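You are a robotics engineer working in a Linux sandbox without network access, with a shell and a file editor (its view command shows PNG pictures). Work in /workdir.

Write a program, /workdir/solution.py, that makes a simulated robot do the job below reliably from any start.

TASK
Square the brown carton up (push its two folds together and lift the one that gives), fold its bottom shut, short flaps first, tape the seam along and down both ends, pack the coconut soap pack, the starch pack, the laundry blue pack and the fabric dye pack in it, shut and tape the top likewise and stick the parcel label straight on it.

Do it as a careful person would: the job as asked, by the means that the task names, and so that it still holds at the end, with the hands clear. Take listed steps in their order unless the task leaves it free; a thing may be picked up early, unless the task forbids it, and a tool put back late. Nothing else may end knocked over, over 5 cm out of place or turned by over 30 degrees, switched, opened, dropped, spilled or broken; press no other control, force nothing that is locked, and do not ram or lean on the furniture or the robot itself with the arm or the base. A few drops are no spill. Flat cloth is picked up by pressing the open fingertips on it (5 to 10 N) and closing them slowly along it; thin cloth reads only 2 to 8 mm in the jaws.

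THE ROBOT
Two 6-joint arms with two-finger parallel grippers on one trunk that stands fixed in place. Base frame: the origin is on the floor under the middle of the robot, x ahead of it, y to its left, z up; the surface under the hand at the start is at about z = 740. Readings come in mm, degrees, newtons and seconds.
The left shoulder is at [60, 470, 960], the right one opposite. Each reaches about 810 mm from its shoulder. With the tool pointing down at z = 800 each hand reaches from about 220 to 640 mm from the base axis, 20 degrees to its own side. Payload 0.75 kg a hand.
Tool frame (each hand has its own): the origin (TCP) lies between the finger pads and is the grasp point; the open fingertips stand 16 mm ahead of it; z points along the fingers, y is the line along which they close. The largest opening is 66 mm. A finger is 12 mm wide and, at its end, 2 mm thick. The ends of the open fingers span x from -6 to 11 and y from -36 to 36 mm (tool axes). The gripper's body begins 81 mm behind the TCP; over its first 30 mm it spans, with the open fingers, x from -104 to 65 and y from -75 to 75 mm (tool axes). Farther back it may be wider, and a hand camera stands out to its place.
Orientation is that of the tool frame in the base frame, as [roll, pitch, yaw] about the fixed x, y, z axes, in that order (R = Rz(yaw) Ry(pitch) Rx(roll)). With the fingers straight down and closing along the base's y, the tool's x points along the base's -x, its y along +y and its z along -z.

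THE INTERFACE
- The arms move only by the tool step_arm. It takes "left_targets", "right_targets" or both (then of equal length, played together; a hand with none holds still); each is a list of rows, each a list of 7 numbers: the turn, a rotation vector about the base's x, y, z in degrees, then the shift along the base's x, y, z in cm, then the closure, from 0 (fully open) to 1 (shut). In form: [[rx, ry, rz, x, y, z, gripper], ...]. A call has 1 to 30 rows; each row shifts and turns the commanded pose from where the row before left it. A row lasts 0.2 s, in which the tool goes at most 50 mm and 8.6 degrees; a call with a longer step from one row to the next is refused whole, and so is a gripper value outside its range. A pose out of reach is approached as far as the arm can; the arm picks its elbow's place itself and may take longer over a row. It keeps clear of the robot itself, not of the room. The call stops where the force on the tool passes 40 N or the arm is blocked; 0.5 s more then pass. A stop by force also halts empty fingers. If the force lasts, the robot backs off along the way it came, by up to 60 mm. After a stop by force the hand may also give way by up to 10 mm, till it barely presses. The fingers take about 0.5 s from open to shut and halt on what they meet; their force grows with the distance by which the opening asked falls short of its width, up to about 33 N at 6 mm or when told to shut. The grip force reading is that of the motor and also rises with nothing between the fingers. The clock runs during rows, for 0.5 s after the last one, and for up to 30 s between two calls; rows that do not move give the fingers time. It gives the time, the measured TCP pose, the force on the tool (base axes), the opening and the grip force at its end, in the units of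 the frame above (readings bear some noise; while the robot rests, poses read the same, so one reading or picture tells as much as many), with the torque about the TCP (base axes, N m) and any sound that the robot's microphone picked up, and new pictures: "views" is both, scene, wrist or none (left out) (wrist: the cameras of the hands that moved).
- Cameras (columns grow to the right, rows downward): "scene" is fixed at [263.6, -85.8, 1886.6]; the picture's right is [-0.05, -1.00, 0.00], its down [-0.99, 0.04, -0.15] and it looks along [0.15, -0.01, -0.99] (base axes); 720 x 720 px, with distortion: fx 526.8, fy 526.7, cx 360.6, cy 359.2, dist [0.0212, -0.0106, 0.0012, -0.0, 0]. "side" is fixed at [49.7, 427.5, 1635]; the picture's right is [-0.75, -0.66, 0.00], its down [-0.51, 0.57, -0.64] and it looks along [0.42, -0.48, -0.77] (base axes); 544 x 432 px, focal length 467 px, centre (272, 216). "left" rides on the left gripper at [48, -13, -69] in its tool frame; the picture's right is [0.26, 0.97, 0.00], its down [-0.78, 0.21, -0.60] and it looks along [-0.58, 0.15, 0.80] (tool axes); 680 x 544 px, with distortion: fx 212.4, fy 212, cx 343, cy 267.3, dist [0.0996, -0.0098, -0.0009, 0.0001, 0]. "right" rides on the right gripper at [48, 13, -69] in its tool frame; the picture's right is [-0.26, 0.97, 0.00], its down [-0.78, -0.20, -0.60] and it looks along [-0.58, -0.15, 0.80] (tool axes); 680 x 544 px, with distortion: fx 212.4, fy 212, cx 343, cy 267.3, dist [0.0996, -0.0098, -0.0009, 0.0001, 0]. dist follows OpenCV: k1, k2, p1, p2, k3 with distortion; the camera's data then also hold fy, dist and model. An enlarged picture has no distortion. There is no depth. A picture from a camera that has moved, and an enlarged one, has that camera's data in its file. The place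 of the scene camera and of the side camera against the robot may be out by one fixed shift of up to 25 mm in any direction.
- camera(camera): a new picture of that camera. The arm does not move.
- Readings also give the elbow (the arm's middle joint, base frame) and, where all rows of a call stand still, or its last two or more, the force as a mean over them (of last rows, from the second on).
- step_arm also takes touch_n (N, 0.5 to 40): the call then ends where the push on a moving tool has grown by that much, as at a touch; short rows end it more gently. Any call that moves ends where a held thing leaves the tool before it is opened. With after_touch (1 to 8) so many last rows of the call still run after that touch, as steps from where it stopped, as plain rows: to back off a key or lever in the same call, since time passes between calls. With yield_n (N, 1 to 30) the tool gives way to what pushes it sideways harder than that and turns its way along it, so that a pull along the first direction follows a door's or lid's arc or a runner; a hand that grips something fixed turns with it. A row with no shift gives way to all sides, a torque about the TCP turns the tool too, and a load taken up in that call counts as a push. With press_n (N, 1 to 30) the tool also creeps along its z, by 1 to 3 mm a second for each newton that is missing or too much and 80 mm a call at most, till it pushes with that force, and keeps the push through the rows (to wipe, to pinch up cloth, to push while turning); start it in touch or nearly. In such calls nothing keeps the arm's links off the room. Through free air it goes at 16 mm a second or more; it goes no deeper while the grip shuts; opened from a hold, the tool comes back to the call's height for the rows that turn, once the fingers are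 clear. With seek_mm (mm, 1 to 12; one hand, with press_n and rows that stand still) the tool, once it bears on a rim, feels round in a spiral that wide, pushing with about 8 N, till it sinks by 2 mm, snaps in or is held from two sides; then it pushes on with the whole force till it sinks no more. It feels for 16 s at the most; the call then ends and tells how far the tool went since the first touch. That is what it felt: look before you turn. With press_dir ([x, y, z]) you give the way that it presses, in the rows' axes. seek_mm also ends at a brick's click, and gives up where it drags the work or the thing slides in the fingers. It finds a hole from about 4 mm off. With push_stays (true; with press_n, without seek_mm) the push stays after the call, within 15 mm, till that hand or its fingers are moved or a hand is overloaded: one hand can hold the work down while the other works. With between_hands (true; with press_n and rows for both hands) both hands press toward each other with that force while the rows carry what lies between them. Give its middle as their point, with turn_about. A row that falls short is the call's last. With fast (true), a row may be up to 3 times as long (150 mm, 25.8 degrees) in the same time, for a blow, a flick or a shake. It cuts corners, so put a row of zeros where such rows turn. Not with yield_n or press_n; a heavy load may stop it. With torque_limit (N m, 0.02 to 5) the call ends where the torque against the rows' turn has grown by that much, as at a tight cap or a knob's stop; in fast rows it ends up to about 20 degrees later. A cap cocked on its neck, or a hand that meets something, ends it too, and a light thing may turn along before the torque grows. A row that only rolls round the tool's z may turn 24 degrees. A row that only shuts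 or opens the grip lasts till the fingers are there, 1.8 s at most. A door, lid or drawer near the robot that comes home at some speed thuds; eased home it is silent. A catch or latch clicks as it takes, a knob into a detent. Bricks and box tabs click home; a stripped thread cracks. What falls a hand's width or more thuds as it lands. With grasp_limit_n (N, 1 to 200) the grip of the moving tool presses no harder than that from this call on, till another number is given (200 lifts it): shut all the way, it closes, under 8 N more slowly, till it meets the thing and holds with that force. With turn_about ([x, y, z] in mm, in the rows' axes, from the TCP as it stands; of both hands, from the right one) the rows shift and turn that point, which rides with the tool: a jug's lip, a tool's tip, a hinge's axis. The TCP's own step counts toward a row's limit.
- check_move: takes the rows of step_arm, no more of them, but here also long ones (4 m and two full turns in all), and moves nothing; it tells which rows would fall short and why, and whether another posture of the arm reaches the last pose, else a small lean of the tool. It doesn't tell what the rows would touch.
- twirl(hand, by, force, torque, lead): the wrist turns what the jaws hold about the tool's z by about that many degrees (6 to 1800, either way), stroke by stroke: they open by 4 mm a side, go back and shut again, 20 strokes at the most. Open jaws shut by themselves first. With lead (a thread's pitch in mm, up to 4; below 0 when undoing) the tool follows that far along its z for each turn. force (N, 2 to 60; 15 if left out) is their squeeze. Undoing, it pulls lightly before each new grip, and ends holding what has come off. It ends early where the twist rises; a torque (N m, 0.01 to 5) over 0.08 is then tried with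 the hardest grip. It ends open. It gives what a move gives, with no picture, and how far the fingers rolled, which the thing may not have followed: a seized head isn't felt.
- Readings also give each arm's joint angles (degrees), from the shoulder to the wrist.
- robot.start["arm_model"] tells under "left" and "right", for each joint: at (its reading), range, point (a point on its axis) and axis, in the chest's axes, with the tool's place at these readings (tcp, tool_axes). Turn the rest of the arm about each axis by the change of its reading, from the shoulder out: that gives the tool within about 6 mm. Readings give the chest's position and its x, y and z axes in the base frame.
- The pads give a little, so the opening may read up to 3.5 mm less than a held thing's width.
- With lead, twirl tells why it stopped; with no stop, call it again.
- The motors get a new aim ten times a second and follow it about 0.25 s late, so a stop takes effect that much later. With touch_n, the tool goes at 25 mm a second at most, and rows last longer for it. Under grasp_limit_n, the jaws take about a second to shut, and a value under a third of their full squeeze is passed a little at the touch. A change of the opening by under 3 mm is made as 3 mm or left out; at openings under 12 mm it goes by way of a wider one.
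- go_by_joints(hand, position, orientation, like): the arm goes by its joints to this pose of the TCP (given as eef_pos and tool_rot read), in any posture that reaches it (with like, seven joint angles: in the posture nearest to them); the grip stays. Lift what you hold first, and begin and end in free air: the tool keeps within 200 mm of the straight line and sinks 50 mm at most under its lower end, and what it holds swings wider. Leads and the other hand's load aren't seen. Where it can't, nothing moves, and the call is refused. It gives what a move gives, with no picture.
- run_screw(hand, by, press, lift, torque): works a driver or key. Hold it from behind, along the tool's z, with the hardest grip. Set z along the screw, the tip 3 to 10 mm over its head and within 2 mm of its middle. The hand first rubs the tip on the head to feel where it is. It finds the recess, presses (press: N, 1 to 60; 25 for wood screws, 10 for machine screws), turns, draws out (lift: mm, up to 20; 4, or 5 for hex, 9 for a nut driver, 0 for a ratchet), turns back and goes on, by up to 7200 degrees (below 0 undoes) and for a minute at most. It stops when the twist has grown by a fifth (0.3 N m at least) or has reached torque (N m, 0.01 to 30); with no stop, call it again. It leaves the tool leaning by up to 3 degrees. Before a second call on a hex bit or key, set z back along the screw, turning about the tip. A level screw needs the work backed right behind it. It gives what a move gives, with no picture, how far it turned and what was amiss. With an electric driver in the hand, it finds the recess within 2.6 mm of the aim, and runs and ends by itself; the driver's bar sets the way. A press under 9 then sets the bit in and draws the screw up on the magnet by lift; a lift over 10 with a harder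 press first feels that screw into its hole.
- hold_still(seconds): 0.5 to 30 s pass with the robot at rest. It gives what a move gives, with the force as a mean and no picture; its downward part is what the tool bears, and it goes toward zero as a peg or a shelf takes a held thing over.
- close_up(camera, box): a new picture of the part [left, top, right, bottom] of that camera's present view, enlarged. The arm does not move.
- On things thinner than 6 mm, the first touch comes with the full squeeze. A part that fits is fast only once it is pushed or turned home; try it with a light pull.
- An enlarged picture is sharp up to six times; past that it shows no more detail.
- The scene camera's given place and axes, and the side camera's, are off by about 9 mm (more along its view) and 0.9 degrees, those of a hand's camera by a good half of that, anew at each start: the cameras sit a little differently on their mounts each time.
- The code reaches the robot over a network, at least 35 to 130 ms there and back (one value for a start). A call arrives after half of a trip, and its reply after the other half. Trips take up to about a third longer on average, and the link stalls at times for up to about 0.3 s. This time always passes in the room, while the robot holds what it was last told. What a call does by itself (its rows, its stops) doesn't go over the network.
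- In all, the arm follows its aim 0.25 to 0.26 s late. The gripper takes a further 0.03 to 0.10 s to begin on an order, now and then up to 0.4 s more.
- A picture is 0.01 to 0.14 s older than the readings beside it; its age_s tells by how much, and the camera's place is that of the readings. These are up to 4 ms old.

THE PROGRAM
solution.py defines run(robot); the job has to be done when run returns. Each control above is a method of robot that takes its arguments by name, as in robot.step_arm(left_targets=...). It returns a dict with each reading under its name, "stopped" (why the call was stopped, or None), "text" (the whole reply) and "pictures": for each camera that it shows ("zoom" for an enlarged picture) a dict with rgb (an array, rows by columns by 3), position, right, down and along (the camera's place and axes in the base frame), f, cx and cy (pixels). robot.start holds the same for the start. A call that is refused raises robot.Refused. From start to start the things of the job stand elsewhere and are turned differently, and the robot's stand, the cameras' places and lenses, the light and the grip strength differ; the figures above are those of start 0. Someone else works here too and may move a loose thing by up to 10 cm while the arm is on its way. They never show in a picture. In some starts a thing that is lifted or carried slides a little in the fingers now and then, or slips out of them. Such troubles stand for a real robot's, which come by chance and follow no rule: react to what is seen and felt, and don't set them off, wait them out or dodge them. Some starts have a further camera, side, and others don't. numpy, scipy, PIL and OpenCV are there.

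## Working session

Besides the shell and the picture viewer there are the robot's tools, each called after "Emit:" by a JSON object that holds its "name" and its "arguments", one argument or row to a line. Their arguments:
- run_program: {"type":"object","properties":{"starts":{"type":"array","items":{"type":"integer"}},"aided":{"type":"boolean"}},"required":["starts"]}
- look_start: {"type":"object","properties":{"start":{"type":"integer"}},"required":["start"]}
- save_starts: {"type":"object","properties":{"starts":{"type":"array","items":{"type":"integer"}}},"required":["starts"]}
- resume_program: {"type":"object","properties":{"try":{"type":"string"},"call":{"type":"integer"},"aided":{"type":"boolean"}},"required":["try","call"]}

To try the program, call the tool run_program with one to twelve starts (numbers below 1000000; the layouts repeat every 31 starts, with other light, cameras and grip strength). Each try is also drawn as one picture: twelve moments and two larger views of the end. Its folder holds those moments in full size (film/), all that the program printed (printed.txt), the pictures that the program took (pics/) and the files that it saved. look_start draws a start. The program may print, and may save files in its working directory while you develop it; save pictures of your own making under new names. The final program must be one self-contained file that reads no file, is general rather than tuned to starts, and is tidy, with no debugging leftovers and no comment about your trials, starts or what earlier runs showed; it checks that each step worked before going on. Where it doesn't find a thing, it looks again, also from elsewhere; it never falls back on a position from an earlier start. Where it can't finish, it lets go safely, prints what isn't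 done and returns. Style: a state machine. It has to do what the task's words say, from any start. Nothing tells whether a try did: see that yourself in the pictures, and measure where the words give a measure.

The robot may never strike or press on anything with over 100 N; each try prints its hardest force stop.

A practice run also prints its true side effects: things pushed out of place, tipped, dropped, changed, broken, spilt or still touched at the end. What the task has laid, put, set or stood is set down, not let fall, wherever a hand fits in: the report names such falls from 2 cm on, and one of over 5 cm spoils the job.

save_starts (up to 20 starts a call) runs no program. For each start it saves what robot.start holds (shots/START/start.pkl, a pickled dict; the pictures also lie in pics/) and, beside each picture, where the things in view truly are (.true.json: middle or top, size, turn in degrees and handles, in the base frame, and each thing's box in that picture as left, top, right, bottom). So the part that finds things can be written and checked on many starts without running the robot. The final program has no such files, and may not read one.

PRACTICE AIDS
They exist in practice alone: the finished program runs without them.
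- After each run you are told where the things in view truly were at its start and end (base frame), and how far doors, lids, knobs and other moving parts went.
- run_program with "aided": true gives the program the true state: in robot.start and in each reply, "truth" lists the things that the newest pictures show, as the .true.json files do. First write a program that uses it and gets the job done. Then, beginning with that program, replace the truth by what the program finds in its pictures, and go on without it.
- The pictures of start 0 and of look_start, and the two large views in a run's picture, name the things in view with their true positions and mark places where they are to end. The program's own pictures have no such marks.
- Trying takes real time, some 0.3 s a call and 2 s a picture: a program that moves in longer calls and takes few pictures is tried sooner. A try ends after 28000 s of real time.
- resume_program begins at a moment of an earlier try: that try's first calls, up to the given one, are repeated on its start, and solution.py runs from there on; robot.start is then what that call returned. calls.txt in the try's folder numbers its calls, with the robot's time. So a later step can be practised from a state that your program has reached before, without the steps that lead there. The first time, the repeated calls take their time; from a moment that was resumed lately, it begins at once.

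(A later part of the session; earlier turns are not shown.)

```bash
cd /workdir; sed -n 1,480p src/d_job.py
```

```text
# ------------------------------------------------------------------ the job

STEPS = ("square the carton up", "fold the bottom shut", "tape the bottom", *[f"pack the {name}" for name in PACKS],
         "fold the top shut", "tape the top", "put the tape gun back", "stick the label on")
END_WALL = LENGTH / 2 + CARD
SEAM_HEIGHT = {"bottom": 179.0, "top": 105.5}           # of the shut flaps, with that face of the carton up
SPREAD = {"bottom": 0, "top": -38}                      # how far in the long flaps stand before they are folded
TAPE_DOWN = {"bottom": (54, 50), "top": (45, 43)}       # how far down the near and the far end the roller goes
GUN_LEAN, GUN_ANGLE = 15.0, 35.0                        # of the fingers toward the nose: picking up, and in use
GUN_WEIGHT, GUN_NOSE, ROLLER_RADIUS = 4.5, 191.0, 12.0
GUN_GRIP, GUN_BALANCE = vec(55.5, 0, -7), vec(110, 10, 0)
GUN_DISCS = vec((-50, 0, 12), (-10, 0, 12), (30, 0, 12), (70, 0, 14), (*GUN_ROLL[:2], 54), (190, -15, 25), (*GUN_ROLLER[:2], 14))
GUN_FINGERS = vec((GUN_GRIP[0] - 10, 0, 38))            # the room that they take at the handle, as a disc likewise
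BERTH = {"bottom": 105, "top": 85}                      # that its grip and its roll need from the standing carton
ROLLING = END_WALL + ROLLER_RADIUS                      # where the roller's middle is on an end wall
WALL_TILT, WALL_TWIST = {1: -4, -1: 64}, {1: 10, -1: 8} # of the gun on the near and the far end; of the hand beyond that
FLOOR, PACK_BITE = 7.5, 16.0
PACKING = {                                             # place in the carton, lean of the hand that puts it there
    "coconut soap pack": (52, -35, 25), "starch pack": (52, 35, 25),
    "laundry blue pack": (-48, -35, -6), "fabric dye pack": (-48, 35, -6),
}
LABEL_ASIDE = 29.0
FINGER_CORNER = vec(-6, 0, 16)
BACK_OF_TABLE = Block(Place(900, 0, 0), 500, 2000, 450)
BEYOND_CARTON = (vec(-40, 400, 390), vec(-150, 300, 450), vec(60, 330, 440))    # a hand camera's places, from the left
OVERHEAD = ((-50, 400, Y), (-90, 420, X), (40, 330, Y))                         # its places ahead and up, and its wide way


def room(block, G, discs):
    """The gap between a block and discs (x, y, radius) that go with a thing at G."""
    return block.distance(G.placed(discs * [1, 1, 0]), discs[:, 2])


def crowding(K, face, G):
    """How much too near the gun lying at G is to the carton standing at K."""
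    return max(0, BERTH[face] - Block(K, 227, 157, 200).distance(G.placed(vec(GUN_GRIP, GUN_ROLL))))


class Folds(namedtuple("Folds", "K near back rest floor", defaults=(2.0, 0.0))):
    """The poses that square up the carton lying at K.

    The hands work at near along the folds, the left one leant across by back;
    rest and floor are the heights at which the left and the right one feel the table.
    """

    def post(self, u, z=0, lean=29):
        """The shut left hand, as a stop for the left fold."""
        K = self.K
        return Way(K.at(u, self.near, self.rest + z), turn(K.u * self.back) @ leaning(-K.u, (-K.u, lean)), 1.0)

    def guard(self, angle):
        """The left hand, climbing the wall that rises over it."""
        height = np.interp(angle, [68, 78, 88, 100], [0, 16, 34, 58])
        return self.post(-114 + height / tan(angle), height, np.interp(angle, [68, 78, 88, 100], [29, 35, 42, 48]))

    def lifter(self, u, z, lean=10, push=0):
        """The corner of the right fingers, against the right fold."""
        K = self.K
        return Way(K.at(u, self.near, self.floor + z), leaning(-K.n, (K.u, lean)), 0.8, -K.u * push)

    def arc(self, angle, inside):
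        """The right hand with the wall raised by angle, that far inside the fold's circle."""
        r = WIDTH - inside
        return self.lifter(LENGTH / 2 + r * cos(angle), CARD + r * sin(angle), np.interp(angle, [20, 60], [10, 20]))

    def ways(self):
        return {"left": [self.post(-119, 90), self.post(-119), self.guard(100)],
                "right": [self.lifter(269, 90), self.lifter(269, 0), self.arc(100, 8)]}


class Job:
    """The steps of the job; each is a state of the machine and gives the next one."""

    def __init__(self, robot):
        self.body = Body(robot)
        self.eyes = Eyes(self.body)
        self.face, self.done = "bottom", set()
        self.seen = {}                                  # the last sighting of each thing
        self.carton = self.station = self.tray = self.feeder = self.folds = None
        self.gun_home = self.gun_aside = self.gun_axes = self.label_hold = None
        self.gun_handled = False                        # since it was last seen
        self.twist = self.droop = 0                     # of the hand that presses the roller on a wall
        self.strip_whole = False                        # whether the tape has sounded as if laid in one piece
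        self.label_down = False                         # whether the label has touched the carton

    # ---- looking

    def watching(self, hand, eye, target, wide):
        """The pose that puts a hand's camera at eye, aimed at target with its wide way about along wide."""
        arm, lens = self.body.arms[hand], self.eyes.lenses[hand][0]
        ways = [Way(eye + R @ (arm.point - lens), R) for R in (axes(target - eye, wide), axes(target - eye, -wide))]
        return self.body.choose(ways, lambda way: {hand: [way]}, 30)

    def park(self, *hands, attempt=0):
        """Takes hands aside, to where their cameras see the carton."""
        target = self.station.at(z=100) if self.station else vec(430, -30, TABLE)
        self.body.swing({hand: self.watching(hand, target * [1, 1, 0] + Z * TABLE + BEYOND_CARTON[attempt] * [1, -SIDE[hand], 1],
                                             target, X) for hand in hands})

    def find(self, things, near, reach, turns, viewpoint):
        """Looks for one of these things, from up to three viewpoints; viewpoint moves the hands and names the cameras."""
        views = []
        for attempt in range(3):
            views = views[-2:] + self.eyes.look(viewpoint(attempt), near.at(z=things[0].height), max(reach) + 200)
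            sighting = self.eyes.locate(views, things, near, reach, turns)
            if sighting.sure():
                self.seen[sighting.thing.name] = sighting
                return sighting
        raise Trouble(f"the {things[0].name} can't be made out")

    def from_aside(self, attempt, hands=HANDS):
        self.park(*hands, attempt=attempt)
        return ["scene", *hands]

    def find_carton(self, *things, near=None, hands=HANDS):
        sighting = self.find(things, near or self.seen["carton"].place, (130, 130), range(-48, 49, 6),
                             lambda attempt: self.from_aside(attempt, hands))
        self.carton = sighting.place
        return sighting

    def find_from_above(self, hand, thing, near, reach, turns):
        def viewpoint(attempt):
            ahead, up, wide = OVERHEAD[attempt]
            self.body.swing({hand: self.watching(hand, vec(min(near.centre[0], 500) + ahead, near.centre[1], TABLE + up),
                                                 near.at(z=thing.height), wide)})
            return ["scene", hand]

        return self.find([thing], near, reach, turns, viewpoint).place

    def find_gun(self):
        """Looks for the lying tape gun; where someone else has moved it, that is where it belongs from now on."""
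        before = self.seen["tape gun"].place if self.gun_home else Place(380, -330, 0)
        G = self.find_from_above("right", LYING_GUN, before, (230, 230), range(-180, 180, 6))
        if not self.gun_home or not (self.gun_handled or G.near(before, 20, 10)):
            self.gun_home = self.gun_aside = G
        self.gun_handled = False
        return G

    def find_label(self):
        L = self.find_from_above("right", flat_label(FEEDER[2]), Place(440, -490, 0), (200, 220), range(-48, 49, 6))
        self.feeder = Block(L.moved(FEEDER_AHEAD), *FEEDER)
        return L

    def track_carton(self):
        """Follows the shut carton, which the hands at work on it may have shifted."""
        thing = standing(self.face, 90, 90, 1)
        views = self.eyes.look(["scene"], self.carton.at(z=thing.height), 250)
        now = self.eyes.refine(views, thing, self.carton, thing.usual, (36, 24, 14, 8, 5, 4))
        if now.sure() and not now.place.near(self.carton, 5, 2):
            self.carton = now.place

    def confirm(self, name, *cameras):
        """Makes sure, with the hands close by, that a thing is still where it was seen; gives its place."""
        before = self.seen[name]
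        views = self.eyes.look(cameras, before.place.at(z=before.thing.height), 250)
        now = self.eyes.refine(views, before.thing, before.place, before.shape, (10, 6, 4))
        if now.support < 0.35 or np.linalg.norm(now.place.centre - before.place.centre) > 8 + 3 * now.doubt:
            raise Trouble(f"the {name} is no longer where it was seen")
        return now.place if now.sure() else before.place

    # ---- small moves

    def nudge(self, shifts, step=15):
        self.body.move({hand: Way(self.body.aim(hand)[0] + shift, push=ZERO) for hand, shift in shifts.items()}, step)

    def withdraw(self, *hands):
        """Backs hands off what they press, then along their fingers, and lifts them clear of the work."""
        body = self.body
        for hand in hands:
            (p, R), push = body.aim(hand), body.arms[hand].push
            toward = unit((SHOULDER[hand] - p) * [1, 1, 0])

            def plan(pull):
                free = p - unit(push) * 30 + toward * pull / 5 if push.any() else p
                back = free - R[:, 2] * 35 + toward * pull / 5
                high = back + Z * max(0, TABLE + 270 - back[2]) + toward * pull
                return {hand: [Way(way, R, push=ZERO) for way in (free, back, high)][0 if push.any() else 1:]}

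            if p[2] < TABLE + 230 or push.any():
                body.move(plan(body.choose((0, 30, 60, 100, 150, 220), plan, 0.5)), 13)

    def set_down(self, *hands):
        """Lowers hands until something bears what they carry."""
        body = self.body
        while all(body.miss(hand)[2] < 8 and body.aim(hand)[0][2] > TABLE + 40 for hand in hands):
            body.move({hand: Way(body.aim(hand)[0] - Z * 12) for hand in hands}, 12)

    def let_go(self, *hands):
        """Opens whatever the hands pinch and takes them away."""
        body = self.body
        for hand in hands:
            body.arms[hand].unload()
            if body.arms[hand].grip == 1 and body.opening(hand) > 2:
                body.grip(hand, max(0.0, 1 - (body.opening(hand) + 18) / FULL_OPENING), grasp_limit_n=200)
        self.withdraw(*hands)

    # ---- getting ready

    def get_ready(self):
        for hand in HANDS:
            self.body.take_over(hand, vec(350, -450 * SIDE[hand], 1080), leaning(Y))
        return self.calibrate

    def calibration_poses(self, hand, target, count):
        """Poses that show the target to a hand's camera, with the arm's joints as different as can be."""
        arm, lens = self.body.arms[hand], self.eyes.lenses[hand][0]
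        toward = unit((SHOULDER[hand] - target) * [1, 1, 0])
        options = []
        for back, aside, roll, distance in product((-10, 15, 35, 50), (-45, -22, 0, 22, 45), range(0, 360, 45), (300, 390)):
            R = leaning(yaw(roll) @ Y, (toward, back), (np.cross(Z, toward), aside))
            way = Way(target + R @ (arm.point - lens - Z * distance), R)
            if (way.p - R[:, 2] * HAND)[2] > TABLE + 300 and arm.leeway([way], [BACK_OF_TABLE]) > 12:
                options.append((arm.solve(way.p, way.R), way))
        options = [(q, way) for q, way in options if q[2] < 140]
        angles = np.array([q for q, _ in options]) * [1, 1, 1, 1, 1, 0.6]
        chosen = [np.linalg.norm(angles - angles.mean(0), axis=1).argmin()]
        while len(chosen) < count:
            chosen.append(np.linalg.norm(angles[:, None] - angles[chosen], axis=2).min(1).argmax())
        return [options[i][1] for i in sorted(chosen, key=lambda i: angles[i, 5])]

    def calibrate(self):
        """Learns how the arms and cameras truly sit from pictures of the flat carton."""
        body, eyes = self.body, self.eyes
        K = self.find([lying(FLAT, 0.2)], Place(450, 40, -90), (150, 240), range(-48, 49, 4),
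                      lambda attempt: self.from_aside(attempt)[:1]).place
        middle = K.at(WIDTH / 2, 0, 10)
        edges = [eyes.sight_flat(*eyes.look(["scene"], middle, 260), K)]
        for hand in HANDS:
            for way in self.calibration_poses(hand, middle, 8):
                try:
                    body.swing({hand: way})
                except Blocked:
                    self.park(hand)
                edges.append(eyes.sight_flat(*eyes.look([hand], middle, 0), K))
            self.park(hand)
            self.confirm("carton", "scene")
        edges = [e for e in edges if e]
        cameras = [e.view.camera for e in edges]
        if "scene" not in cameras or min(map(cameras.count, HANDS)) < 5:
            raise Trouble("the cameras did not see enough of the carton")
        left_over, K = eyes.calibrate(K, edges)
        if left_over > 1.2:
            raise Trouble("the cameras do not agree on the carton")
        self.seen["carton"] = self.seen["carton"]._replace(place=K)
        return self.survey

    def survey(self):
        """Finds the tray, the tape gun and the label feeder, among which the carton is to be worked on."""
        near, packs = Place(480, 330, 0), []
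        for name in PACKS:
            packs.append(self.find_from_above("left", lying_pack(name), near, (220, 240), range(-90, 90, 10)))
        heading = packs[0].heading + np.mean([wrap(P.heading - packs[0].heading, 180) for P in packs])
        self.tray = Block(Place(*np.mean([P.centre[:2] for P in packs], 0), heading), *TRAY)
        self.park("left")
        self.find_label()
        return self.size_up

    def choose_station(self, face, gun=None):
        """A place for the standing carton that both arms work well at, clear of the tray and of the gun."""
        def place(y):
            return Place(385, y, np.interp(y, [-70, 0], [-42, -34]) if face == "bottom" else -33)

        def cost(y):
            S = place(y)
            rim = np.array([S.at(u, n) for u in np.linspace(-114, 114, 13) for n in (-79, 0, 79)])
            cramped = max(0, 18 - self.tray.distance(rim)) + (crowding(S, face, gun) / 2 if gun else 0)
            return cramped + abs(y - (-40 if face == "bottom" else -15)) / 10

        return place(min(range(-70, 21, 2), key=cost))

    # ---- squaring

    def size_up(self):
        """Picks the way of squaring the carton that the arms reach and that has the most room."""
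        body = self.body
        G = self.find_gun()
        K = self.find_carton(lying(FLAT, 0.2), lying(20), lying(50)).place
        body.arms["right"].point = FINGER_CORNER
        felt = self.folds[3:] if self.folds else ()
        options = [Folds(K, *option, *felt) for option in ((0, 0), (-30, 0), (30, 0), (0, -15), (-35, 10), (-35, 20), (-35, 30))]
        ease = [min(6, body.ease(folds.ways())) for folds in options]
        body.arms["right"].unload()
        shifts = sorted((vec(x, y, 0) for x in range(0, -91, -5) for y in range(0, -91, -5)), key=np.linalg.norm)
        flat, station = Block(K.moved(WIDTH / 2), 374, 255, 60), self.choose_station("bottom")
        held = np.concatenate([GUN_DISCS, GUN_FINGERS])

        def shortfall(block, discs, shift, wanted):
            least = min(room(block, G.shifted(shift * k), discs) for k in (0.5, 1))
            return max(0, min(wanted, room(block, G, discs)) - least)

        def effort(shift):
            cramped = shortfall(self.feeder, held, shift, 8) + shortfall(flat, GUN_DISCS, shift, 5)
            cramped += max(0, 350 - G.shifted(shift).at(*GUN_BALANCE)[0]) * shift.any()
            return np.linalg.norm(shift) + 30 * shift.any() + 10 * cramped + 5 * max(0, crowding(station, "bottom", G.shifted(shift)) - 5)

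        efforts = [effort(shift) for shift in shifts]

        def cost(pair):
            i, j = pair
            folds = options[i]
            cramped = max(0, 4 + 4 * (j > 0) - room(Block(K.moved(290, folds.near), 42, 58, 60), G.shifted(shifts[j]), GUN_DISCS))
            cramped += max(0, 8 - self.tray.distance(K.placed(vec((-128, folds.near, 0)))))
            return efforts[j] + 10 * cramped + 40 * (6 - ease[i]) + i

        i, j = min(product(range(len(options)), range(len(shifts))), key=cost)
        self.folds, self.gun_aside = options[i], G.shifted(shifts[j])
        return self.make_room if j else self.square

    def make_room(self):
        self.slide_gun(self.gun_aside)
        return self.square

    def pinch_folds(self):
        """Feels for the table, pushes the two folds together at the right height and lifts the one that gives."""
        body, F = self.body, self.folds
        body.move({"left": F.post(-119, -6 - body.miss("left")[2]), "right": F.lifter(269, -4 - body.miss("right")[2])}, 4)
        F = self.folds = F._replace(rest=body.pose("left")[0][2] - TABLE + 0.5, floor=body.pose("right")[0][2] - TABLE - 1)

        def above(height):
            return body.pose("right")[0][2] - TABLE - F.floor - height

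        z, rise = 7.5, 0.0
        for _ in range(3):
            for _ in range(4):
                body.move({"left": F.post(-116), "right": [F.lifter(268, z + 4), F.lifter(268, z), F.lifter(261, z)]}, 4)
                if abs(above(8.3)) < 1.3:
                    break
                z -= 0.8 * above(8.3)
            body.move({"left": [F.post(-113), F.post(-103)], "right": [F.lifter(259, z), F.lifter(245, z + rise, push=10)]}, 4)
            if above(4.5) > 0:
                break
            rise -= above(7)
        body.move({"right": F.lifter(240, z + rise + 22, push=10)}, 4)
        body.move({"left": [F.post(u) for u in (-104, -106, -108)], "right": [F.arc(18, 24), F.arc(28, 15), F.arc(38, 9)]}, 6)

    def square(self):
        """Opens the carton into a tube and folds it past square, so that it springs back to square."""
        body, F, K, skew = self.body, self.folds, self.folds.K, self.seen["carton"].shape[0]
        body.arms["right"].point = FINGER_CORNER
        entry = F.lifter(269, 9) if skew < 10 else F.arc(skew, -18)
        body.swing({"left": F.post(-119, 90), "right": Way(entry.p + Z * 81, entry.R, entry.grip)})
        self.confirm("carton", "scene", *HANDS)
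        self.confirm("tape gun", "scene")
        body.move({"left": F.post(-119, 6), "right": entry}, 12)
        if skew < 10:
            self.pinch_folds()
            F, skew = self.folds, 48
        body.move({"left": F.post(-110), "right": [F.arc(a, 8) for a in np.linspace(skew, 68, 4)]}, 8)
        angles = (73, 78, 83, 88, 94, 100)
        body.move({"left": [F.guard(a) for a in angles], "right": [F.arc(a, 8) for a in angles]}, 6)
        slide = np.interp(K.centre[1], [-70, 130], [55, 130])
        self.nudge({hand: K.u * slide for hand in HANDS}, 10)
        held, start = body.aim("right")[0], body.aim("left")[0]

        def over(angle, up=0):
            """The right fingers bear down in the fold's notch, or else the carton would slide rather than bend."""
            radius = np.interp(angle, [85, 100], [148, 144])
            return Way(held + K.u * (radius * cos(angle) - 148 * cos(97)) + Z * (radius * sin(angle) - 148 * sin(97) + up))

        body.move({"left": [Way(start - K.u * 30 + Z * 10), Way(start - K.u * 140 + Z * 160)],
                   "right": [over(103), over(109)]}, 14)
        body.move({"right": [over(a) for a in np.linspace(109, 139, 5)]}, 8)
        body.wait(3)
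        body.move({"right": [over(a) for a in np.linspace(139, 85, 8)]}, 8)
        body.move({"right": [over(60, 19), over(40, 124)]}, 14)
        body.arms["right"].unload()
        if self.find_carton(lying(83), lying(50), lying(20), lying(FLAT, 0.2), near=K.moved(slide)).shape[0] < 70:
            raise Trouble("the carton did not stay square")
        self.done.add("square the carton up")
        return self.stand_up

    def stand_up(self):
        body = self.body
        K, skew = self.carton, self.seen["carton"].shape[0]
        S = self.station = self.choose_station("bottom", self.gun_aside)
        before, after = np.stack([K.u, K.n, Z], 1), np.stack([S.u, -Z, S.n], 1)

        def plan(option):
            slant, aside = option
            first = K.at(WIDTH * cos(skew) + aside, -90, 1.5 * CARD + WIDTH * sin(skew))
            last = S.at(aside, WIDTH / 2 + CARD / 2, 216)
            ways = []
            for k in np.linspace(0, 1, 13):
                p = first + (last - first) * k
                p[2] = TABLE + 216 * sin(90 * k) + 155 * cos(90 * k) + 28
                frame = turn(turn_between(before, after) * k) @ before
                ways.append(Way(p, frame @ axes(vec(sin(slant), cos(slant), -tan(14 * (1 - k))), Z)))
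            R, back = ways[0].R, first - ways[0].R[:, 2] * 62
            return {"left": [Way(back + Z * 50, R, 0.25), Way(back - Z * 4, R), Way(first - Z * 2, R), *ways,
                             Way(last, ways[-1].R)]}

        ways = plan(body.choose([(20, 0), (14, 0), (7, 0), (24, -20), (26, -40), (30, -55)], plan))["left"]
        body.swing({"left": ways[0]})
        self.confirm("carton", "scene", "right")
        body.move({"left": ways[1:3]}, 14)
        body.settle("left")
        if body.grip("left", 1.0) > 7:
            raise Trouble("the flap is not in the fingers")
        body.move({"left": ways[3:-1]}, 18, 5)
        body.move({"left": ways[-1]}, 6)
        body.grip("left", 0.6)
        self.nudge({"left": -body.aim("left")[1][:, 2] * 80})
        self.find_carton(standing("bottom", 0, 0, 3), near=S)
        return self.fold_short_flaps

    # ---- shutting a face

    def fold_short_flaps(self):
        body = self.body
        K = self.carton
        hinge = SEAM_HEIGHT[self.face] - 7
        slant = 20

        def fork(hand, angle, along, grip, off=0.0):
            out = K.u * SIDE[hand]
            lean = np.interp(angle, [90, 150], [20, 7])
            z = -Z - out * tan(lean) + K.n * tan(slant)
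            R = axes(z, np.cross(K.n, z))
            p = K.at(SIDE[hand] * LENGTH / 2, 23 + 0.6 * slant, hinge) + (Z * cos(angle) - out * sin(angle)) * along
            p = p + (out * cos(angle) + Z * sin(angle)) * (CARD + off + 3 * sin(angle))
            return Way(p + R[:, 1] * (1 - grip) * FULL_OPENING / 2 * np.sign(R[:, 1] @ -out), R, grip)

        def both(poses, step):
            body.move({hand: [fork(hand, *pose) for pose in poses] for hand in HANDS}, step)

        def trial(option):
            nonlocal slant
            slant = option
            return {hand: [fork(hand, 0, 88, 0.1, 25), fork(hand, 150, 56, 1.0)] for hand in HANDS}

        slant = body.choose((20, 24, 28, 32, 36), trial)
        body.swing({hand: fork(hand, 0, 88, 0.1, 25) for hand in HANDS})
        self.confirm("carton", "scene", *HANDS)
        both([(0, 62, 0.1, 14)], 12)
        body.settle(*HANDS, within=2.5)
        both([(0, 62, 0.3), (10, 62, 0.3), (25, 61, 0.3), (45, 60, 0.3)], 5)
        both([(70, 58, 0.4), (90, 54, 0.4), (100, 48, 0.4)], 8)
        deepest = 150 if self.face == "bottom" else 146
        both([(100, 56, 1.0)] + [(a, 56, 1.0) for a in np.linspace(110, deepest, 4)], 7)
        body.move({hand: Way(push=(K.u * SIDE[hand] - Z) * 11) for hand in HANDS})
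        body.wait(20)
        body.move({hand: Way(push=ZERO) for hand in HANDS})
        both([(a, 56, 1.0) for a in (125, 100, 70)] + [(30, 100, 1.0)], 14)
        if self.find_carton(*[standing(self.face, 85, long) for long in (SPREAD[self.face], -5)]).shape[2::2].min() < 70:
            raise Trouble("a short flap did not stay folded")
        return self.fold_long_flaps

    def at_long_flap(self, K, hand, angle, along, off=0.0, push=0.0, lean=0.0):
        """A shut fingertip by a long flap folded in by angle: along it from its crease, and off its outer face."""
        out = -K.n * SIDE[hand]
        normal = out * cos(angle) + Z * sin(angle)
        aside = -SIDE[hand] * np.interp(abs(angle), [10, 55], [17 if off >= 0 else 4, 0])
        p = K.at(aside, -SIDE[hand] * WIDTH / 2, SEAM_HEIGHT[self.face] - CARD)
        p = p + (Z * cos(angle) - out * sin(angle)) * along + normal * (CARD + off)
        return Way(p, leaning(K.n, (K.u * SIDE[hand], 36), (out, lean)), 1.0, -normal * push)

    def fold_long_flaps(self):
        body, K = self.body, self.carton

        def ways(poses, more):
            return {hand: [self.at_long_flap(K, hand, *pose, lean + more) for *pose, lean in poses] for hand in HANDS}

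        folding = [(0, 56, 9, 0, 0), (10, 56, 8, 3, 0), (20, 56, 7, 6, 0), (30, 56, 5, 8, 0), (45, 56, 3, 9, 0),
                   (60, 55, 1, 10, 0), (75, 54, 0, 12, 0), (90, 54, 0, 14, 0)]
        leaving = [(75, 54, 0, 6, 0), (55, 56, 0, 0, 0), (25, 100, 0, 0, 0)]
        if self.face == "bottom":
            above, beside = (0, 110, 28, 0, 0), (0, 58, 24, 0, 0)
        else:
            above, beside = (0, 110, 72, 0, 20), (0, 36, 68, 0, 20)
            folding = [(-35, 56, 16, 0, 20), (-20, 56, 14, 2, 14), (0, 56, 12, 2, 5), *folding]
        more = body.choose((0, 4, 8, 12, 16), lambda more: ways([above, beside, *folding, *leaving], more), 2)
        body.swing({hand: way for hand, (way,) in ways([above], more).items()})
        self.confirm("carton", "scene", *HANDS)
        body.move(ways([beside], more), 14)
        body.move(ways(folding, more), 5)
        body.wait(4)
        body.move(ways(leaving, more), 12)
        if self.find_carton(standing(self.face, 88, 53, 12), standing(self.face, 85, 0, 12)).shape[1::2].min() < 35:
```

```bash
cd /workdir; sed -n 481,1010p src/d_job.py; cat src/e_machine.py
```

```text
            raise Trouble("a long flap did not stay folded")
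        self.done.add(f"fold the {self.face} shut")
        return self.fetch_gun

    # ---- the tape gun

    def take_handle(self, at, force):
        body = self.body
        self.gun_handled = True
        self.done.discard("put the tape gun back")
        body.move({"right": at}, 15)
        body.settle("right")
        body.grip("right", 0.52, grasp_limit_n=200)
        if not 17 < body.grip("right", 1.0, grasp_limit_n=force) < 27:
            raise Trouble("the tape gun's handle is not in the fingers")

    def slide_gun(self, goal):
        """Takes the lying tape gun by its handle and slides it to the goal."""
        body, G = self.body, self.seen["tape gun"].place

        def plan(option):
            side, lean = option
            start, end, ways = G.at(GUN_BALANCE[0]), goal.at(GUN_BALANCE[0]), []
            for k in np.linspace(0, 1, 7):
                P = Place(*(start + (end - start) * k)[:2], G.heading + wrap(goal.heading - G.heading) * k).moved(-GUN_BALANCE[0])
                R = leaning(P.n * side, (-P.u, lean))
                ways.append(Way(P.at(*GUN_GRIP) + Z * GUN_HEIGHT + R @ FINGERTIPS, R))
            return {"right": [Way(ways[0].p + Z * 120, ways[0].R, 0.25), *ways, Way(ways[-1].p + Z * 120, R)]}

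        option = body.choose([(side, lean) for lean in (GUN_LEAN, 8, 25) for side in (1, -1)], plan)
        body.swing({"right": plan(option)["right"][0]})
        G = self.confirm("tape gun", "right")
        _, at, *sliding, above = plan(option)["right"]
        self.take_handle(at, 200)
        body.move({"right": sliding}, 10, 5)
        body.grip("right", 0.4)
        body.move({"right": above}, 15)
        if not self.find_gun().near(goal, 15, 12):
            raise Trouble("the tape gun did not slide to its place")

    def lifting(self, G):
        """The waypoints that raise the handle of the gun lying at G, with its nose on the table, and then lift it."""
        def plan(twist):
            H = Place(*G.at(*GUN_GRIP)[:2], G.heading + twist)
            ways = []
            for droop, lean in zip(np.linspace(0, GUN_ANGLE, 5), np.linspace(GUN_LEAN, 0, 5)):
                R = leaning(-H.n, (-H.u, lean))
                handle = Z * (GUN_HEIGHT + GUN_GRIP[2]) - H.u * GUN_NOSE
                ways.append(Way(H.at(GUN_NOSE) + turn(H.n * droop) @ handle + R @ FINGERTIPS, R))
            return {"right": [Way(ways[0].p + Z * 120, ways[0].R), *ways, Way(ways[-1].p + Z * 100 + X * 35, R)]}

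        return plan(self.body.choose(sorted(range(-16, 17), key=abs), plan, 1.5))["right"]

    def fetch_gun(self):
        """Grips the handle lightly and raises it, so that the gun swings in the jaws with its nose on the table."""
        body, arm, places = self.body, self.body.arms["right"], (self.gun_home, self.gun_aside)
        body.grip("right", 0.25)
        G = self.find_gun()
        if arm.leeway(self.lifting(G)) < 0:
            self.gun_home, self.gun_aside = places
            self.slide_gun(self.gun_aside)
        body.swing({"right": self.lifting(self.seen["tape gun"].place)[0]._replace(grip=0.25)})
        _, flat, *raised, lifted = self.lifting(self.confirm("tape gun", "right"))
        self.take_handle(flat, 12)
        self.gun_axes = np.stack([vec(cos(GUN_ANGLE), 0, sin(GUN_ANGLE)), -Y, vec(sin(GUN_ANGLE), 0, -cos(GUN_ANGLE))], 1)
        arm.weight, arm.weight_at = GUN_WEIGHT * 0.75, ZERO
        body.move({"right": raised}, 10)
        body.grip("right", 1.0, grasp_limit_n=200)
        arm.weight, arm.weight_at = GUN_WEIGHT, self.gun_axes @ (GUN_BALANCE - GUN_GRIP)
        body.move({"right": lifted}, 14)
        self.check_gun()
        return self.hold_flaps

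    def check_gun(self):
        """Measures how the gun sits in the fingers and makes its roller the working point."""
        arm = self.body.arms["right"]
        hold = self.body.holds("right") and self.eyes.gun_in_hand((self.gun_axes @ -GUN_GRIP, self.gun_axes))
        if not hold:
            raise Trouble("the tape gun does not sit in the fingers")
        handle, self.gun_axes = hold
        arm.point = handle + self.gun_axes @ GUN_ROLLER
        arm.load = [cylinder(handle + self.gun_axes @ vec(x, y, 0), self.gun_axes, radius + 14, 34) for x, y, radius in GUN_DISCS]

    def roller(self, u, z, tilt, push=ZERO, twist=0):
        """The roller's middle over the seam, z above the shut flaps, the handle tilted toward the far end.

        The gun gives in the jaws before its roller bears on a wall, so the hand may twist on about its grip.
        """
        K = self.carton
        gun, hand = (turn(-K.n * angle) @ np.stack([-Z, K.u, -K.n], 1) for angle in (tilt, tilt + twist))
        p = K.at(u, 0, SEAM_HEIGHT[self.face] + z) + (hand - gun) @ (GUN_ROLLER - GUN_GRIP)
        return Way(p, hand @ self.gun_axes.T, None, push)

    def on_wall(self, end, z, tilt, out=0):
        """The roller pressed on the near (1) or the far (-1) end wall."""
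        return self.roller(end * (ROLLING + out), z + self.droop, tilt, -end * self.carton.u * 4.5, -end * self.twist)

    def roll_wall(self, end, start, stop):
        """Rolls along an end wall, and again with more pressure unless the tape is heard to unroll."""
        body, tilt = self.body, WALL_TILT[end]
        for twist in WALL_TWIST[end] + vec(0, 3, 6):
            self.twist = self.droop = 0
            landing = [self.roller(end * (ROLLING + 14), start, tilt), self.on_wall(end, start, tilt)]
            self.twist = twist
            body.move({"right": [*landing, self.on_wall(end, start, tilt)]}, 4)
            self.droop = np.clip(-4 - body.miss("right")[2], 0, 8)
            body.sounds = []
            body.move({"right": self.on_wall(end, stop, tilt)}, 3)
            if "rip" in body.sounds and body.miss("right")[2] < 12:
                return True
        return False

    def hold_flaps(self):
        """Presses both long flaps down with the open left hand."""
        body = self.body
        K = self.carton
        top = SEAM_HEIGHT[self.face]
        R = leaning(K.n, (-K.u, 45))
        body.swing({"left": Way(K.at(-40, 0, top + 100), R, 0.15)})
        self.confirm("carton", "scene", "left")
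        body.move({"left": [Way(K.at(5, 0, top + 65)), Way(K.at(5, 0, top + 47))]}, 12)
        body.settle("left")
        body.move({"left": [Way(K.at(5, 0, top + 27), push=-Z * 8), Way(K.at(5, 0, top + 4), R, 0.5, -Z * 20)]}, 5)
        return self.start_tape

    def start_tape(self):
        """Rolls the tape up the near end."""
        body, roller, depth, tilt = self.body, self.roller, TAPE_DOWN[self.face][0], WALL_TILT[1]
        body.swing({"right": roller(ROLLING + 35, 25, 6)})
        self.check_gun()
        body.move({"right": [roller(ROLLING + 22, -15, 0), roller(ROLLING + 14, -depth, tilt)]}, 15)
        body.settle("right", within=2)
        if not self.roll_wall(1, -depth, -10):
            raise Trouble("the tape did not take hold")
        return self.round_edge

    def round_edge(self):
        """Rolls up over the near edge and along the first part of the seam."""
        body, roller = self.body, self.roller
        body.move({"right": [self.on_wall(1, 10, WALL_TILT[1]), roller(110, 24, 0), roller(92, 22, 0)]}, 4)
        body.sounds = []
        body.move({"right": [roller(92, 12, 0, -Z * 14), roller(58, 12, 10, -Z * 14)]}, 4)
        if set(body.sounds) & {"rip", "snap"} != {"rip"}:
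            raise Trouble("the tape did not come round the edge")
        return self.shift_hold

    def shift_hold(self):
        """Moves the left hand off the seam, while the roller keeps the flaps down."""
        body, K, top = self.body, self.carton, SEAM_HEIGHT[self.face]
        self.nudge({"left": Z * 18}, 6)
        body.move({"left": [Way(K.at(-20, 10, top + 35), grip=1.0),
                            Way(K.at(-50, 58, top + 25), leaning(K.n, (K.n, 42), (-K.u, 20)))]}, 12)
        self.track_carton()
        body.move({"left": [Way(self.carton.at(-50, 58, top + 3)), Way(push=-Z * 22)]}, 6)
        return self.tape_seam

    def tape_seam(self):
        """Rolls the rest of the seam, up to the far edge."""
        body = self.body
        body.sounds = []
        body.move({"right": self.roller(-94, 12, 10, -Z * 14)}, 8)
        behind = np.clip(body.miss("right") @ self.carton.u, 0, 10)
        self.track_carton()
        body.move({"right": self.roller(-102 - behind, 12, 10, -Z * 14)}, 4)
        return self.tape_far_end

    def tape_far_end(self):
        """Carries the tape over the far edge and rolls it down the wall."""
        body, roller, tilt = self.body, self.roller, WALL_TILT[-1]
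        body.move({"right": [roller(-ROLLING - 10, 17, 20), roller(-ROLLING - 20, 0, 50), roller(-ROLLING - 14, -23, tilt)]}, 6, 5)
        unbroken = set(body.sounds) & {"rip", "snap"} == {"rip"}
        self.strip_whole = self.roll_wall(-1, -23, -TAPE_DOWN[self.face][1]) and unbroken
        return self.cut_tape

    def cut_tape(self):
        """Tips the blade into the tape."""
        body, depth = self.body, TAPE_DOWN[self.face][1]
        for rise, tilt in ((3, 52), (3, 45), (3, 40), (3, 35), (4, 30), (7, 25), (12, 20)):
            if "snap" not in body.sounds:
                blade = max(0, 25 * cos(tilt) - 10 * sin(tilt) - ROLLER_RADIUS)
                body.move({"right": self.on_wall(-1, rise - depth, tilt, blade)}, 3, 3)
        return self.clear_seam

    def clear_seam(self):
        body, K, roller = self.body, self.carton, self.roller
        body.move({"right": [roller(-ROLLING - 33, -35, 38), roller(-ROLLING - 45, 0, 25), roller(-ROLLING - 20, 50, 5)]}, 14)
        self.nudge({"left": Z * 30})
        self.nudge({"left": Z * 60 + K.n * 30 - K.u * 40}, 25)
        self.park("left")
        body.move({"right": roller(ROLLING + 30, 35, 8)})
        if not self.strip_whole or "snap" not in body.sounds:
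            raise Trouble("the tape was not laid and cut in one piece")
        self.done.add(f"tape the {self.face}")
        return self.lay_gun_down

    def near_home(self, within):
        """The gun's place on the way from where it belongs to where it was slid aside."""
        way = self.gun_aside.centre - self.gun_home.centre
        return self.gun_home.shifted(way * min(1, within / (np.linalg.norm(way) + 1)))

    def gun_rest(self):
        """The gun stays aside while the carton stands bottom up; then it goes as near home as the carton allows."""
        if self.face == "bottom":
            return self.gun_aside
        return min(map(self.near_home, (0, 7, 14, 21, 28)), key=lambda G: crowding(self.carton, "top", G))

    def lay_gun_down(self):
        body, arm = self.body, self.body.arms["right"]
        arm.point = FINGERTIPS
        above, flat, *raised, lifted = self.lifting(self.gun_rest())
        body.swing({"right": lifted})
        body.move({"right": raised[-1]}, 10)
        arm.unload()
        body.move({"right": [*raised[-2::-1], Way(flat.p - Z * 2, flat.R)]}, 10)
        body.grip("right", 0.25, grasp_limit_n=200)
        body.move({"right": above}, 15)
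        return self.tidy_gun

    def tidy_gun(self):
        def near(G, goal, distance):
            return G.moved(GUN_BALANCE[0]).near(goal.moved(GUN_BALANCE[0]), distance, 18)

        rest = self.gun_rest()
        if not near(self.find_gun(), rest, 28 if rest.near(self.gun_home, 10, 5) else 14):
            self.slide_gun(rest)
        if near(self.seen["tape gun"].place, self.gun_home, 45):
            self.done.add("put the tape gun back")
        return self.check_seam

    def check_seam(self):
        """Makes sure that the flaps lie shut and that the dark gap between them shows nowhere."""
        seen = self.find_carton(standing(self.face, 90, 90, 12), standing(self.face, 88, 53, 12))
        if f"tape the {self.face}" not in self.done:
            return self.fetch_gun
        if seen.shape[1::2].min() < 75 or self.eyes.bare_seam(seen.place, SEAM_HEIGHT[self.face]):
            self.done.remove(f"tape the {self.face}")
            raise Trouble("the tape does not cover the seam")
        return self.turn_over if self.face == "bottom" else self.fetch_label

    # ---- turning it over and packing it

    def turn_over(self):
        """Squeezes the carton by its long walls; the open left hand rolls it about the tip of the shut right hand."""
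        body = self.body
        K, S, aloft = self.carton, self.choose_station("top", self.near_home(28)), Place(375, -10, -28)
        balance, wall = 96, WIDTH / 2 + CARD

        def hold(P, z, lean, roll, gap=0.0, push=18):
            aim = -P.n * sin(lean) - Z * cos(lean)
            left = Way(P.at(0, wall + gap + 8.5 * cos(lean), z), axes(aim, turn(P.n * roll) @ -P.u), 0.45, -P.n * push)
            right = Way(P.at(0, -wall - gap - 4, z), leaning(P.n, (-P.n, 52), (P.u, 35)), 1.0, P.n * push)
            return left, right

        def both(poses, *pace):
            body.move(dict(zip(HANDS, map(list, zip(*poses)))), *pace)

        def rolled(way):
            return [hold(aloft, 205, 90, way * a) for a in (0, 60, 120, 180)]

        for arm in body.arms.values():
            arm.point = FINGERTIPS + X * 2.5
        way = body.choose((1, -1), lambda way: {"left": [pose[0] for pose in rolled(way)]})
        body.swing(dict(zip(HANDS, hold(K, 215, 60, 0, 30, 0))))
        self.confirm("carton", "scene", *HANDS)
        both([hold(K, balance, 60, 0, 14, 0)], 15)
        body.settle(*HANDS)
        both([hold(K, balance, 60, 0, 0, 0), hold(K, balance, 60, 0)], 4)
        both([hold(K, balance + 40, 60, 0)], 12)
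        if (body.miss("right") - body.miss("left")) @ K.n > 25:
            raise Trouble("the carton is not between the hands")
        both([hold(K, 195, 70, 0), *rolled(way)], 12, 6)
        self.face, self.station = "top", S
        rest = SEAM_HEIGHT["bottom"] - balance
        both([hold(S, 150, 72, 180), hold(S, rest + 15, 66, 180)], 12, 5)
        both([hold(S, rest - 2, 66, 180), hold(S, rest - 2, 66, 180, 0, 0), hold(S, rest, 66, 180, 14, 0)], 4)
        both([hold(S, 215, 55, 180, 30, 0)], 15)
        for arm in body.arms.values():
            arm.unload()
        self.find_carton(standing("top", 0, 0, 3), near=S)
        return self.spread_flaps

    def spread_flaps(self):
        """Bends the long flaps outward, to make room for the hand."""
        body, K = self.body, self.carton

        def both(poses, step):
            body.move({hand: [self.at_long_flap(K, hand, *pose) for pose in poses] for hand in HANDS}, step)

        body.swing({hand: self.at_long_flap(K, hand, 0, 110, -30) for hand in HANDS})
        self.confirm("carton", "scene", *HANDS)
        both([(0, 62, -24)], 14)
        body.settle(*HANDS, within=2.5)
        both([(0, 60, -11), (-10, 60, -10, -2), (-20, 60, -8, -3), (-35, 58, -6, -5), (-50, 58, -5, -6), (-65, 58, -4, -7)], 5)
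        body.wait(3)
        both([(-45, 60, -6, -2), (-25, 62, -14), (-10, 115, -20)], 12)
        if self.find_carton(standing("top", 0, SPREAD["top"]), standing("top", 0, -10, 12)).shape[1::2].max() > -22:
            raise Trouble("a long flap did not stay spread")
        return self.fetch_pack

    def next_pack(self):
        return next((name for name in PACKS if f"pack the {name}" not in self.done), None)

    def fetch_pack(self):
        """Takes the next pack from wherever it lies."""
        body, K, name = self.body, self.carton, self.next_pack()
        try:
            P = self.find_from_above("left", lying_pack(name), self.seen[name].place, (130, 130), range(-90, 90, 10))
        except Trouble:
            P = self.find_from_above("left", lying_pack(name), K.moved(0, 40), (260, 260), range(-90, 90, 10))
        (_, width, height), lean = PACKS[name][0], PACKING[name][2]
        toward = unit((P.centre - SHOULDER["left"]) * [1, 1, 0])
        obstacles = [Block(K, 227, 250, 180)]
        if Block(K, LENGTH, WIDTH, 100).distance(P.centre[None]) < 0:
            obstacles = [wall for side in (1, -1) for wall in (Block(K.moved(side * (LENGTH / 2 + 50)), 100, 300, 175),
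                                                               Block(K.moved(0, side * (WIDTH / 2 + 50)), 300, 100, 105))]

        def plan(option):
            roll, more, facing, pull = option
            F = Place(*P.centre[:2], P.heading + facing)
            R = turn(F.u * roll) @ leaning(F.n, (-F.u, lean + more))
            tip = F.at(0, 0, TRAY_FLOOR + height - PACK_BITE)
            above = tip + Z * 40 - R[:, 2] * 30
            return {"left": [Way(p, R) for p in (above + Z * 140 - toward * pull, above + Z * 60 - toward * pull / 2, above, tip)]}

        option = body.choose(product((0, 8, -8, 16, -16), (0, 8, -8, 14), (0, 180), (0, 80, 130)), plan, 6, obstacles)
        high, over, _, _ = plan(option)["left"]
        body.swing({"left": high._replace(grip=0.0)})
        body.move({"left": over})
        P = self.confirm(name, "left")
        *lifted, at = plan(option)["left"]
        body.move({"left": [lifted[-1], at]}, 14)
        body.settle("left")
        if abs(body.grip("left", 1.0) - width) > 6:
            body.grip("left", 0.0)
            raise Trouble(f"the {name} is not in the fingers")
        body.move({"left": lifted[::-1]}, 14)
        return self.stow_pack

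    def stow_pack(self):
        body, K, name = self.body, self.carton, self.next_pack()
        (length, width, height), (u, n, lean) = PACKS[name][0], PACKING[name]
        roll, low = 12 * np.sign(n), FLOOR + height - PACK_BITE + 10

        def inside(u, n, z, lean, roll=0):
            return Way(K.at(u, n, z), turn(K.u * roll) @ leaning(K.n, (-K.u, lean)))

        def plan(lean):
            return {"left": [inside(-40, 0, 240, 25), inside(-12, 0, 140, max(lean, 10)),
                             inside((u - 12) / 2, n / 3, 95, lean, roll / 3), inside(u, n * 0.85, low + 25, lean, roll)]}

        lean = body.choose([lean + more for more in (0, 4, 8, 12)], plan)
        outside, entry = inside(-140, 40, 250, 25), plan(lean)["left"]
        body.swing({"left": outside})
        self.confirm("carton", "scene", "right")
        body.move({"left": entry[:2]}, 16)
        body.settle("left", within=2)
        body.move({"left": [*entry[2:], inside(u, n - 4 * np.sign(n), low, lean, roll)]}, 8)
        body.grip("left", 1 - (width + 8) / FULL_OPENING)
        body.move({"left": [*entry[::-1], outside]}, 16)
        slot = self.find_carton(standing("top", 0, SPREAD["top"])).place.moved(u, n)
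        spots = np.mgrid[-length / 3:length / 3:9j, -width / 3:width / 3:5j, FLOOR + height:200:200].T[0]
        if self.eyes.look(["scene"], slot.centre, 200)[0].evidence(BROWN, slot.placed(spots)).mean() > 0.3:
            raise Trouble(f"the {name} is not in its place in the carton")
        self.done.add(f"pack the {name}")
        return self.fetch_pack if self.next_pack() else self.fold_short_flaps

    # ---- the label

    def at_label(self, F, u, z, dip, grip=None):
        """The right fingertips on a label that points along F.u and slopes down by dip."""
        askew = self.label_hold[0]
        along, normal = F.u * cos(dip) - Z * sin(dip), F.u * sin(dip) + Z * cos(dip)
        return Way(F.at(u, 0, z), axes(along * cos(askew) + F.n * sin(askew), normal), grip)

    def label_place(self):
        """Along the seam on the left flap, pointing so that the hand comes from the right."""
        return self.carton.moved(0, LABEL_ASIDE, 0 if self.label_hold[0] > 0 else 180)

    def label_ways(self, F):
        """Brings the label's far end down on the carton and lowers the near end round it."""
        top, free, steeper = SEAM_HEIGHT["top"], LABEL[0] - LABEL_BITE, (abs(self.label_hold[0]) - 30) / 3
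        arc = [self.at_label(F, LABEL[0] / 2 - free * cos(slope), top + 3 + free * sin(slope), dip + steeper)
               for slope, dip in ((48, 38), (36, 36), (24, 34), (13, 33), (5, 32))]
        return [Way(arc[0].p + Z * 50, arc[0].R), *arc]

    def fetch_label(self):
        body = self.body
        L = self.find_label()
        bite, shelf = LABEL_BITE - LABEL[0] / 2, FEEDER[2]
        between = Way(vec(400, -280, 1050), leaning(-X))

        def plan(option):
            self.label_hold = option
            dip = option[1]
            poses = ((bite - 32, shelf + 80, dip, 0.55), (bite - 30, shelf + 12, dip), (bite, shelf, dip),
                     (bite - 12, shelf + 35, dip), (bite - 15, shelf + 150, dip))
            return {"right": [*[self.at_label(L, *pose) for pose in poses], between, *self.label_ways(self.label_place())]}

        option = body.choose([(askew, dip) for dip in (35, 42) for askew in (30, 40, -30, -40, 48, -48)], plan, 4)
        body.swing({"right": plan(option)["right"][0]})
        L = self.confirm("label", "scene", "right")
        before, at, *lifted = plan(option)["right"][1:5]
        body.move({"right": before}, 12)
        body.settle("right")
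        body.move({"right": at}, 6)
        body.settle("right")
        body.grip("right", 1.0)
        body.move({"right": lifted}, 8)
        body.swing({"right": between})
        return self.lay_label

    def lay_label(self):
        """Allows for how the label sits in the fingers, lays it down and pins it with the left hand before letting go."""
        body, K, F, top = self.body, self.carton, self.label_place(), SEAM_HEIGHT["top"]
        body.swing({"right": self.label_ways(F)[0]})
        self.confirm("carton", "scene", "left")
        tips = body.pose("right")[0]
        T = Place(*tips[:2], F.heading)
        held = self.find([held_label(tips[2] - TABLE, 45)], T, (20, 20), range(-24, 25, 6),
                         lambda attempt: self.from_aside(attempt, ["left"]))
        twist, bite = wrap(held.place.heading - T.heading) * cos(held.shape[0]), LABEL[0] / 2 - LABEL_BITE
        above, *arc = self.label_ways(F.moved(-bite, 0, -twist).moved(bite, -T.local(held.place.centre)[1]))
        body.move({"right": above})
        body.swing({"left": Way(F.at(35, 0, top + 90) + K.n * 50, leaning(K.u, (K.n, 36), (-K.u, 5)), 1.0)})
        body.move({"right": arc[0]}, 10)
        body.settle("right")
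        self.label_down = True
        body.move({"right": arc[1:]}, 6)
        body.move({"left": [Way(F.at(30, 0, top + 30) + K.n * 5), Way(F.at(30, 0, top + 1)), Way(push=-Z * 10)]}, 8)
        body.move({"left": Way(F.at(0, 0, top + 1))}, 6)
        body.grip("right", 0.75)
        body.move({"right": [Way(arc[-1].p - F.u * 28 + Z * 6), Way(arc[-1].p - F.u * 45 + Z * 90)]}, 6)
        self.nudge({"left": Z * 50})
        self.park("right")
        return self.press_label

    def press_label(self):
        body = self.body
        F, top = self.carton.moved(0, LABEL_ASIDE), SEAM_HEIGHT["top"]
        R = leaning(F.n, (-F.u, 28))
        body.swing({"left": Way(F.at(0, 0, top + 50), R, 0.2)})
        for u, grip in ((0, 0.2), (44, 0.2), (44, 0.8), (-44, 0.8), (-44, 0.2)):
            body.move({"left": [Way(F.at(u, 0, top + 20), grip=grip), Way(F.at(u, 0, top + 3)), Way(push=-Z * 12),
                                Way(push=ZERO), Way(F.at(u, 0, top + 20))]}, 10)
        self.nudge({"left": Z * 60})
        K = self.find_carton(standing("top", 90, 90, 3)).place
        L = self.find([flat_label(top)], self.label_place(), (50, 50), range(-24, 25, 6), self.from_aside).place
        corners = np.abs(K.local(upright_box(L, (*LABEL, 0), 0, WHITE)[0][1])).max(0)
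        if abs(wrap(L.heading - K.heading, 180)) > 8 or corners[0] > END_WALL or corners[1] > WIDTH / 2 + 2 * CARD:
            print("The label is on the carton, but not straight on its top.")
        else:
            self.done.add("stick the label on")
        return None

    # ---- after a trouble

    def recover(self, failed):
        """Takes the hands out of the work, looks at how things stand and gives the state to go on from."""
        body = self.body
        if body.holds("right") and body.arms["right"].weight:
            self.withdraw("right", "left")
            self.park("left")
            return self.lay_gun_down
        if failed == self.stow_pack and body.holds("left"):
            self.withdraw("left")
            self.find_carton(self.seen["carton"].thing, hands=["right"])
            return failed
        if failed == self.lay_label and not self.label_down:
            return self.recover_label()
        self.release(failed)
        if failed in (self.make_room, self.square, self.stand_up):
            seen = self.find_carton(lying(FLAT, 0.2), lying(20), lying(50), lying(83), standing("bottom", 0, 0, 3))
            if len(seen.shape) == 1 and seen.shape[0] < 70:
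                return self.size_up
            self.done.add("square the carton up")
            return self.stand_up if len(seen.shape) == 1 else self.fold_short_flaps
        if failed in (self.fold_short_flaps, self.fold_long_flaps):
            seen = self.find_carton(*[standing(self.face, short, long, 15) for short, long
                                      in ((85, SPREAD[self.face]), (85, 0), (88, 53), (45, SPREAD[self.face]), (0, SPREAD[self.face]))])
            return self.fold_long_flaps if seen.shape[1::2].max() > 30 else self.fold_short_flaps
        if self.gun_handled or failed in (self.fetch_gun, self.check_seam):
            return self.tidy_gun
        if failed == self.turn_over and self.face == "top":
            self.find_carton(standing("top", 0, 0, 3), near=self.station)
            return self.spread_flaps
        if failed == self.spread_flaps:
            self.find_carton(standing("top", 0, 0, 12), standing("top", 0, SPREAD["top"], 12))
        elif self.done:
            self.find_carton(self.seen["carton"].thing)
        return {self.stow_pack: self.fetch_pack, self.lay_label: self.press_label}.get(failed, failed)

    def recover_label(self):
        """Keeps the fingers shut on the label, unless it is seen to be on the feeder still."""
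        self.withdraw("right", "left")
        self.find_carton(self.seen["carton"].thing)
        try:
            self.find_label()
        except Trouble:
            return self.lay_label
        return self.fetch_label

    def release(self, failed):
        """Sets down what is being carried, lets go and takes the hands clear."""
        body = self.body
        if failed == self.turn_over and body.arms["left"].point[0]:
            self.set_down(*HANDS)
            across = unit(body.aim("left")[0] - body.aim("right")[0])
            self.nudge({"left": across * 15, "right": -across * 15})
        for hand in HANDS:
            if body.arms[hand].grip == 1 and body.opening(hand) > 2 and failed != self.fetch_label:
                self.set_down(hand)
        self.let_go(*HANDS)

    def give_up(self, failed):
        """Leaves the work as it is, with the tape gun back on the table and the hands clear."""
        def lay_gun_down():
            if self.body.holds("right") and self.body.arms["right"].weight:
                self.withdraw("right", "left")
                self.lay_gun_down()

        for step in (lay_gun_down, lambda: self.release(failed), lambda: self.park(*HANDS)):
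            try:
                step()
            except Trouble as trouble:
                print(f"While letting go: {trouble}.")


def work(job, state):
    """Runs the states; after a trouble it recovers and goes on, up to three times for each state of a step."""
    troubles, failed = Counter(), None
    while state:
        try:
            state, failed = job.recover(failed) if failed else state(), None
        except Trouble as trouble:
            print(f"{state.__name__}: {trouble}.")
            key, failed = (state.__name__, job.face, job.next_pack()), state
            troubles[key] += 1
            if troubles[key] > 3:
                return job.give_up(failed)


def run(robot):
    job = Job(robot)
    work(job, job.get_ready)
    undone = [step for step in STEPS if step not in job.done]
    print(f"Not done: {'; '.join(undone)}." if undone else "The parcel is packed, taped and labelled.")
```

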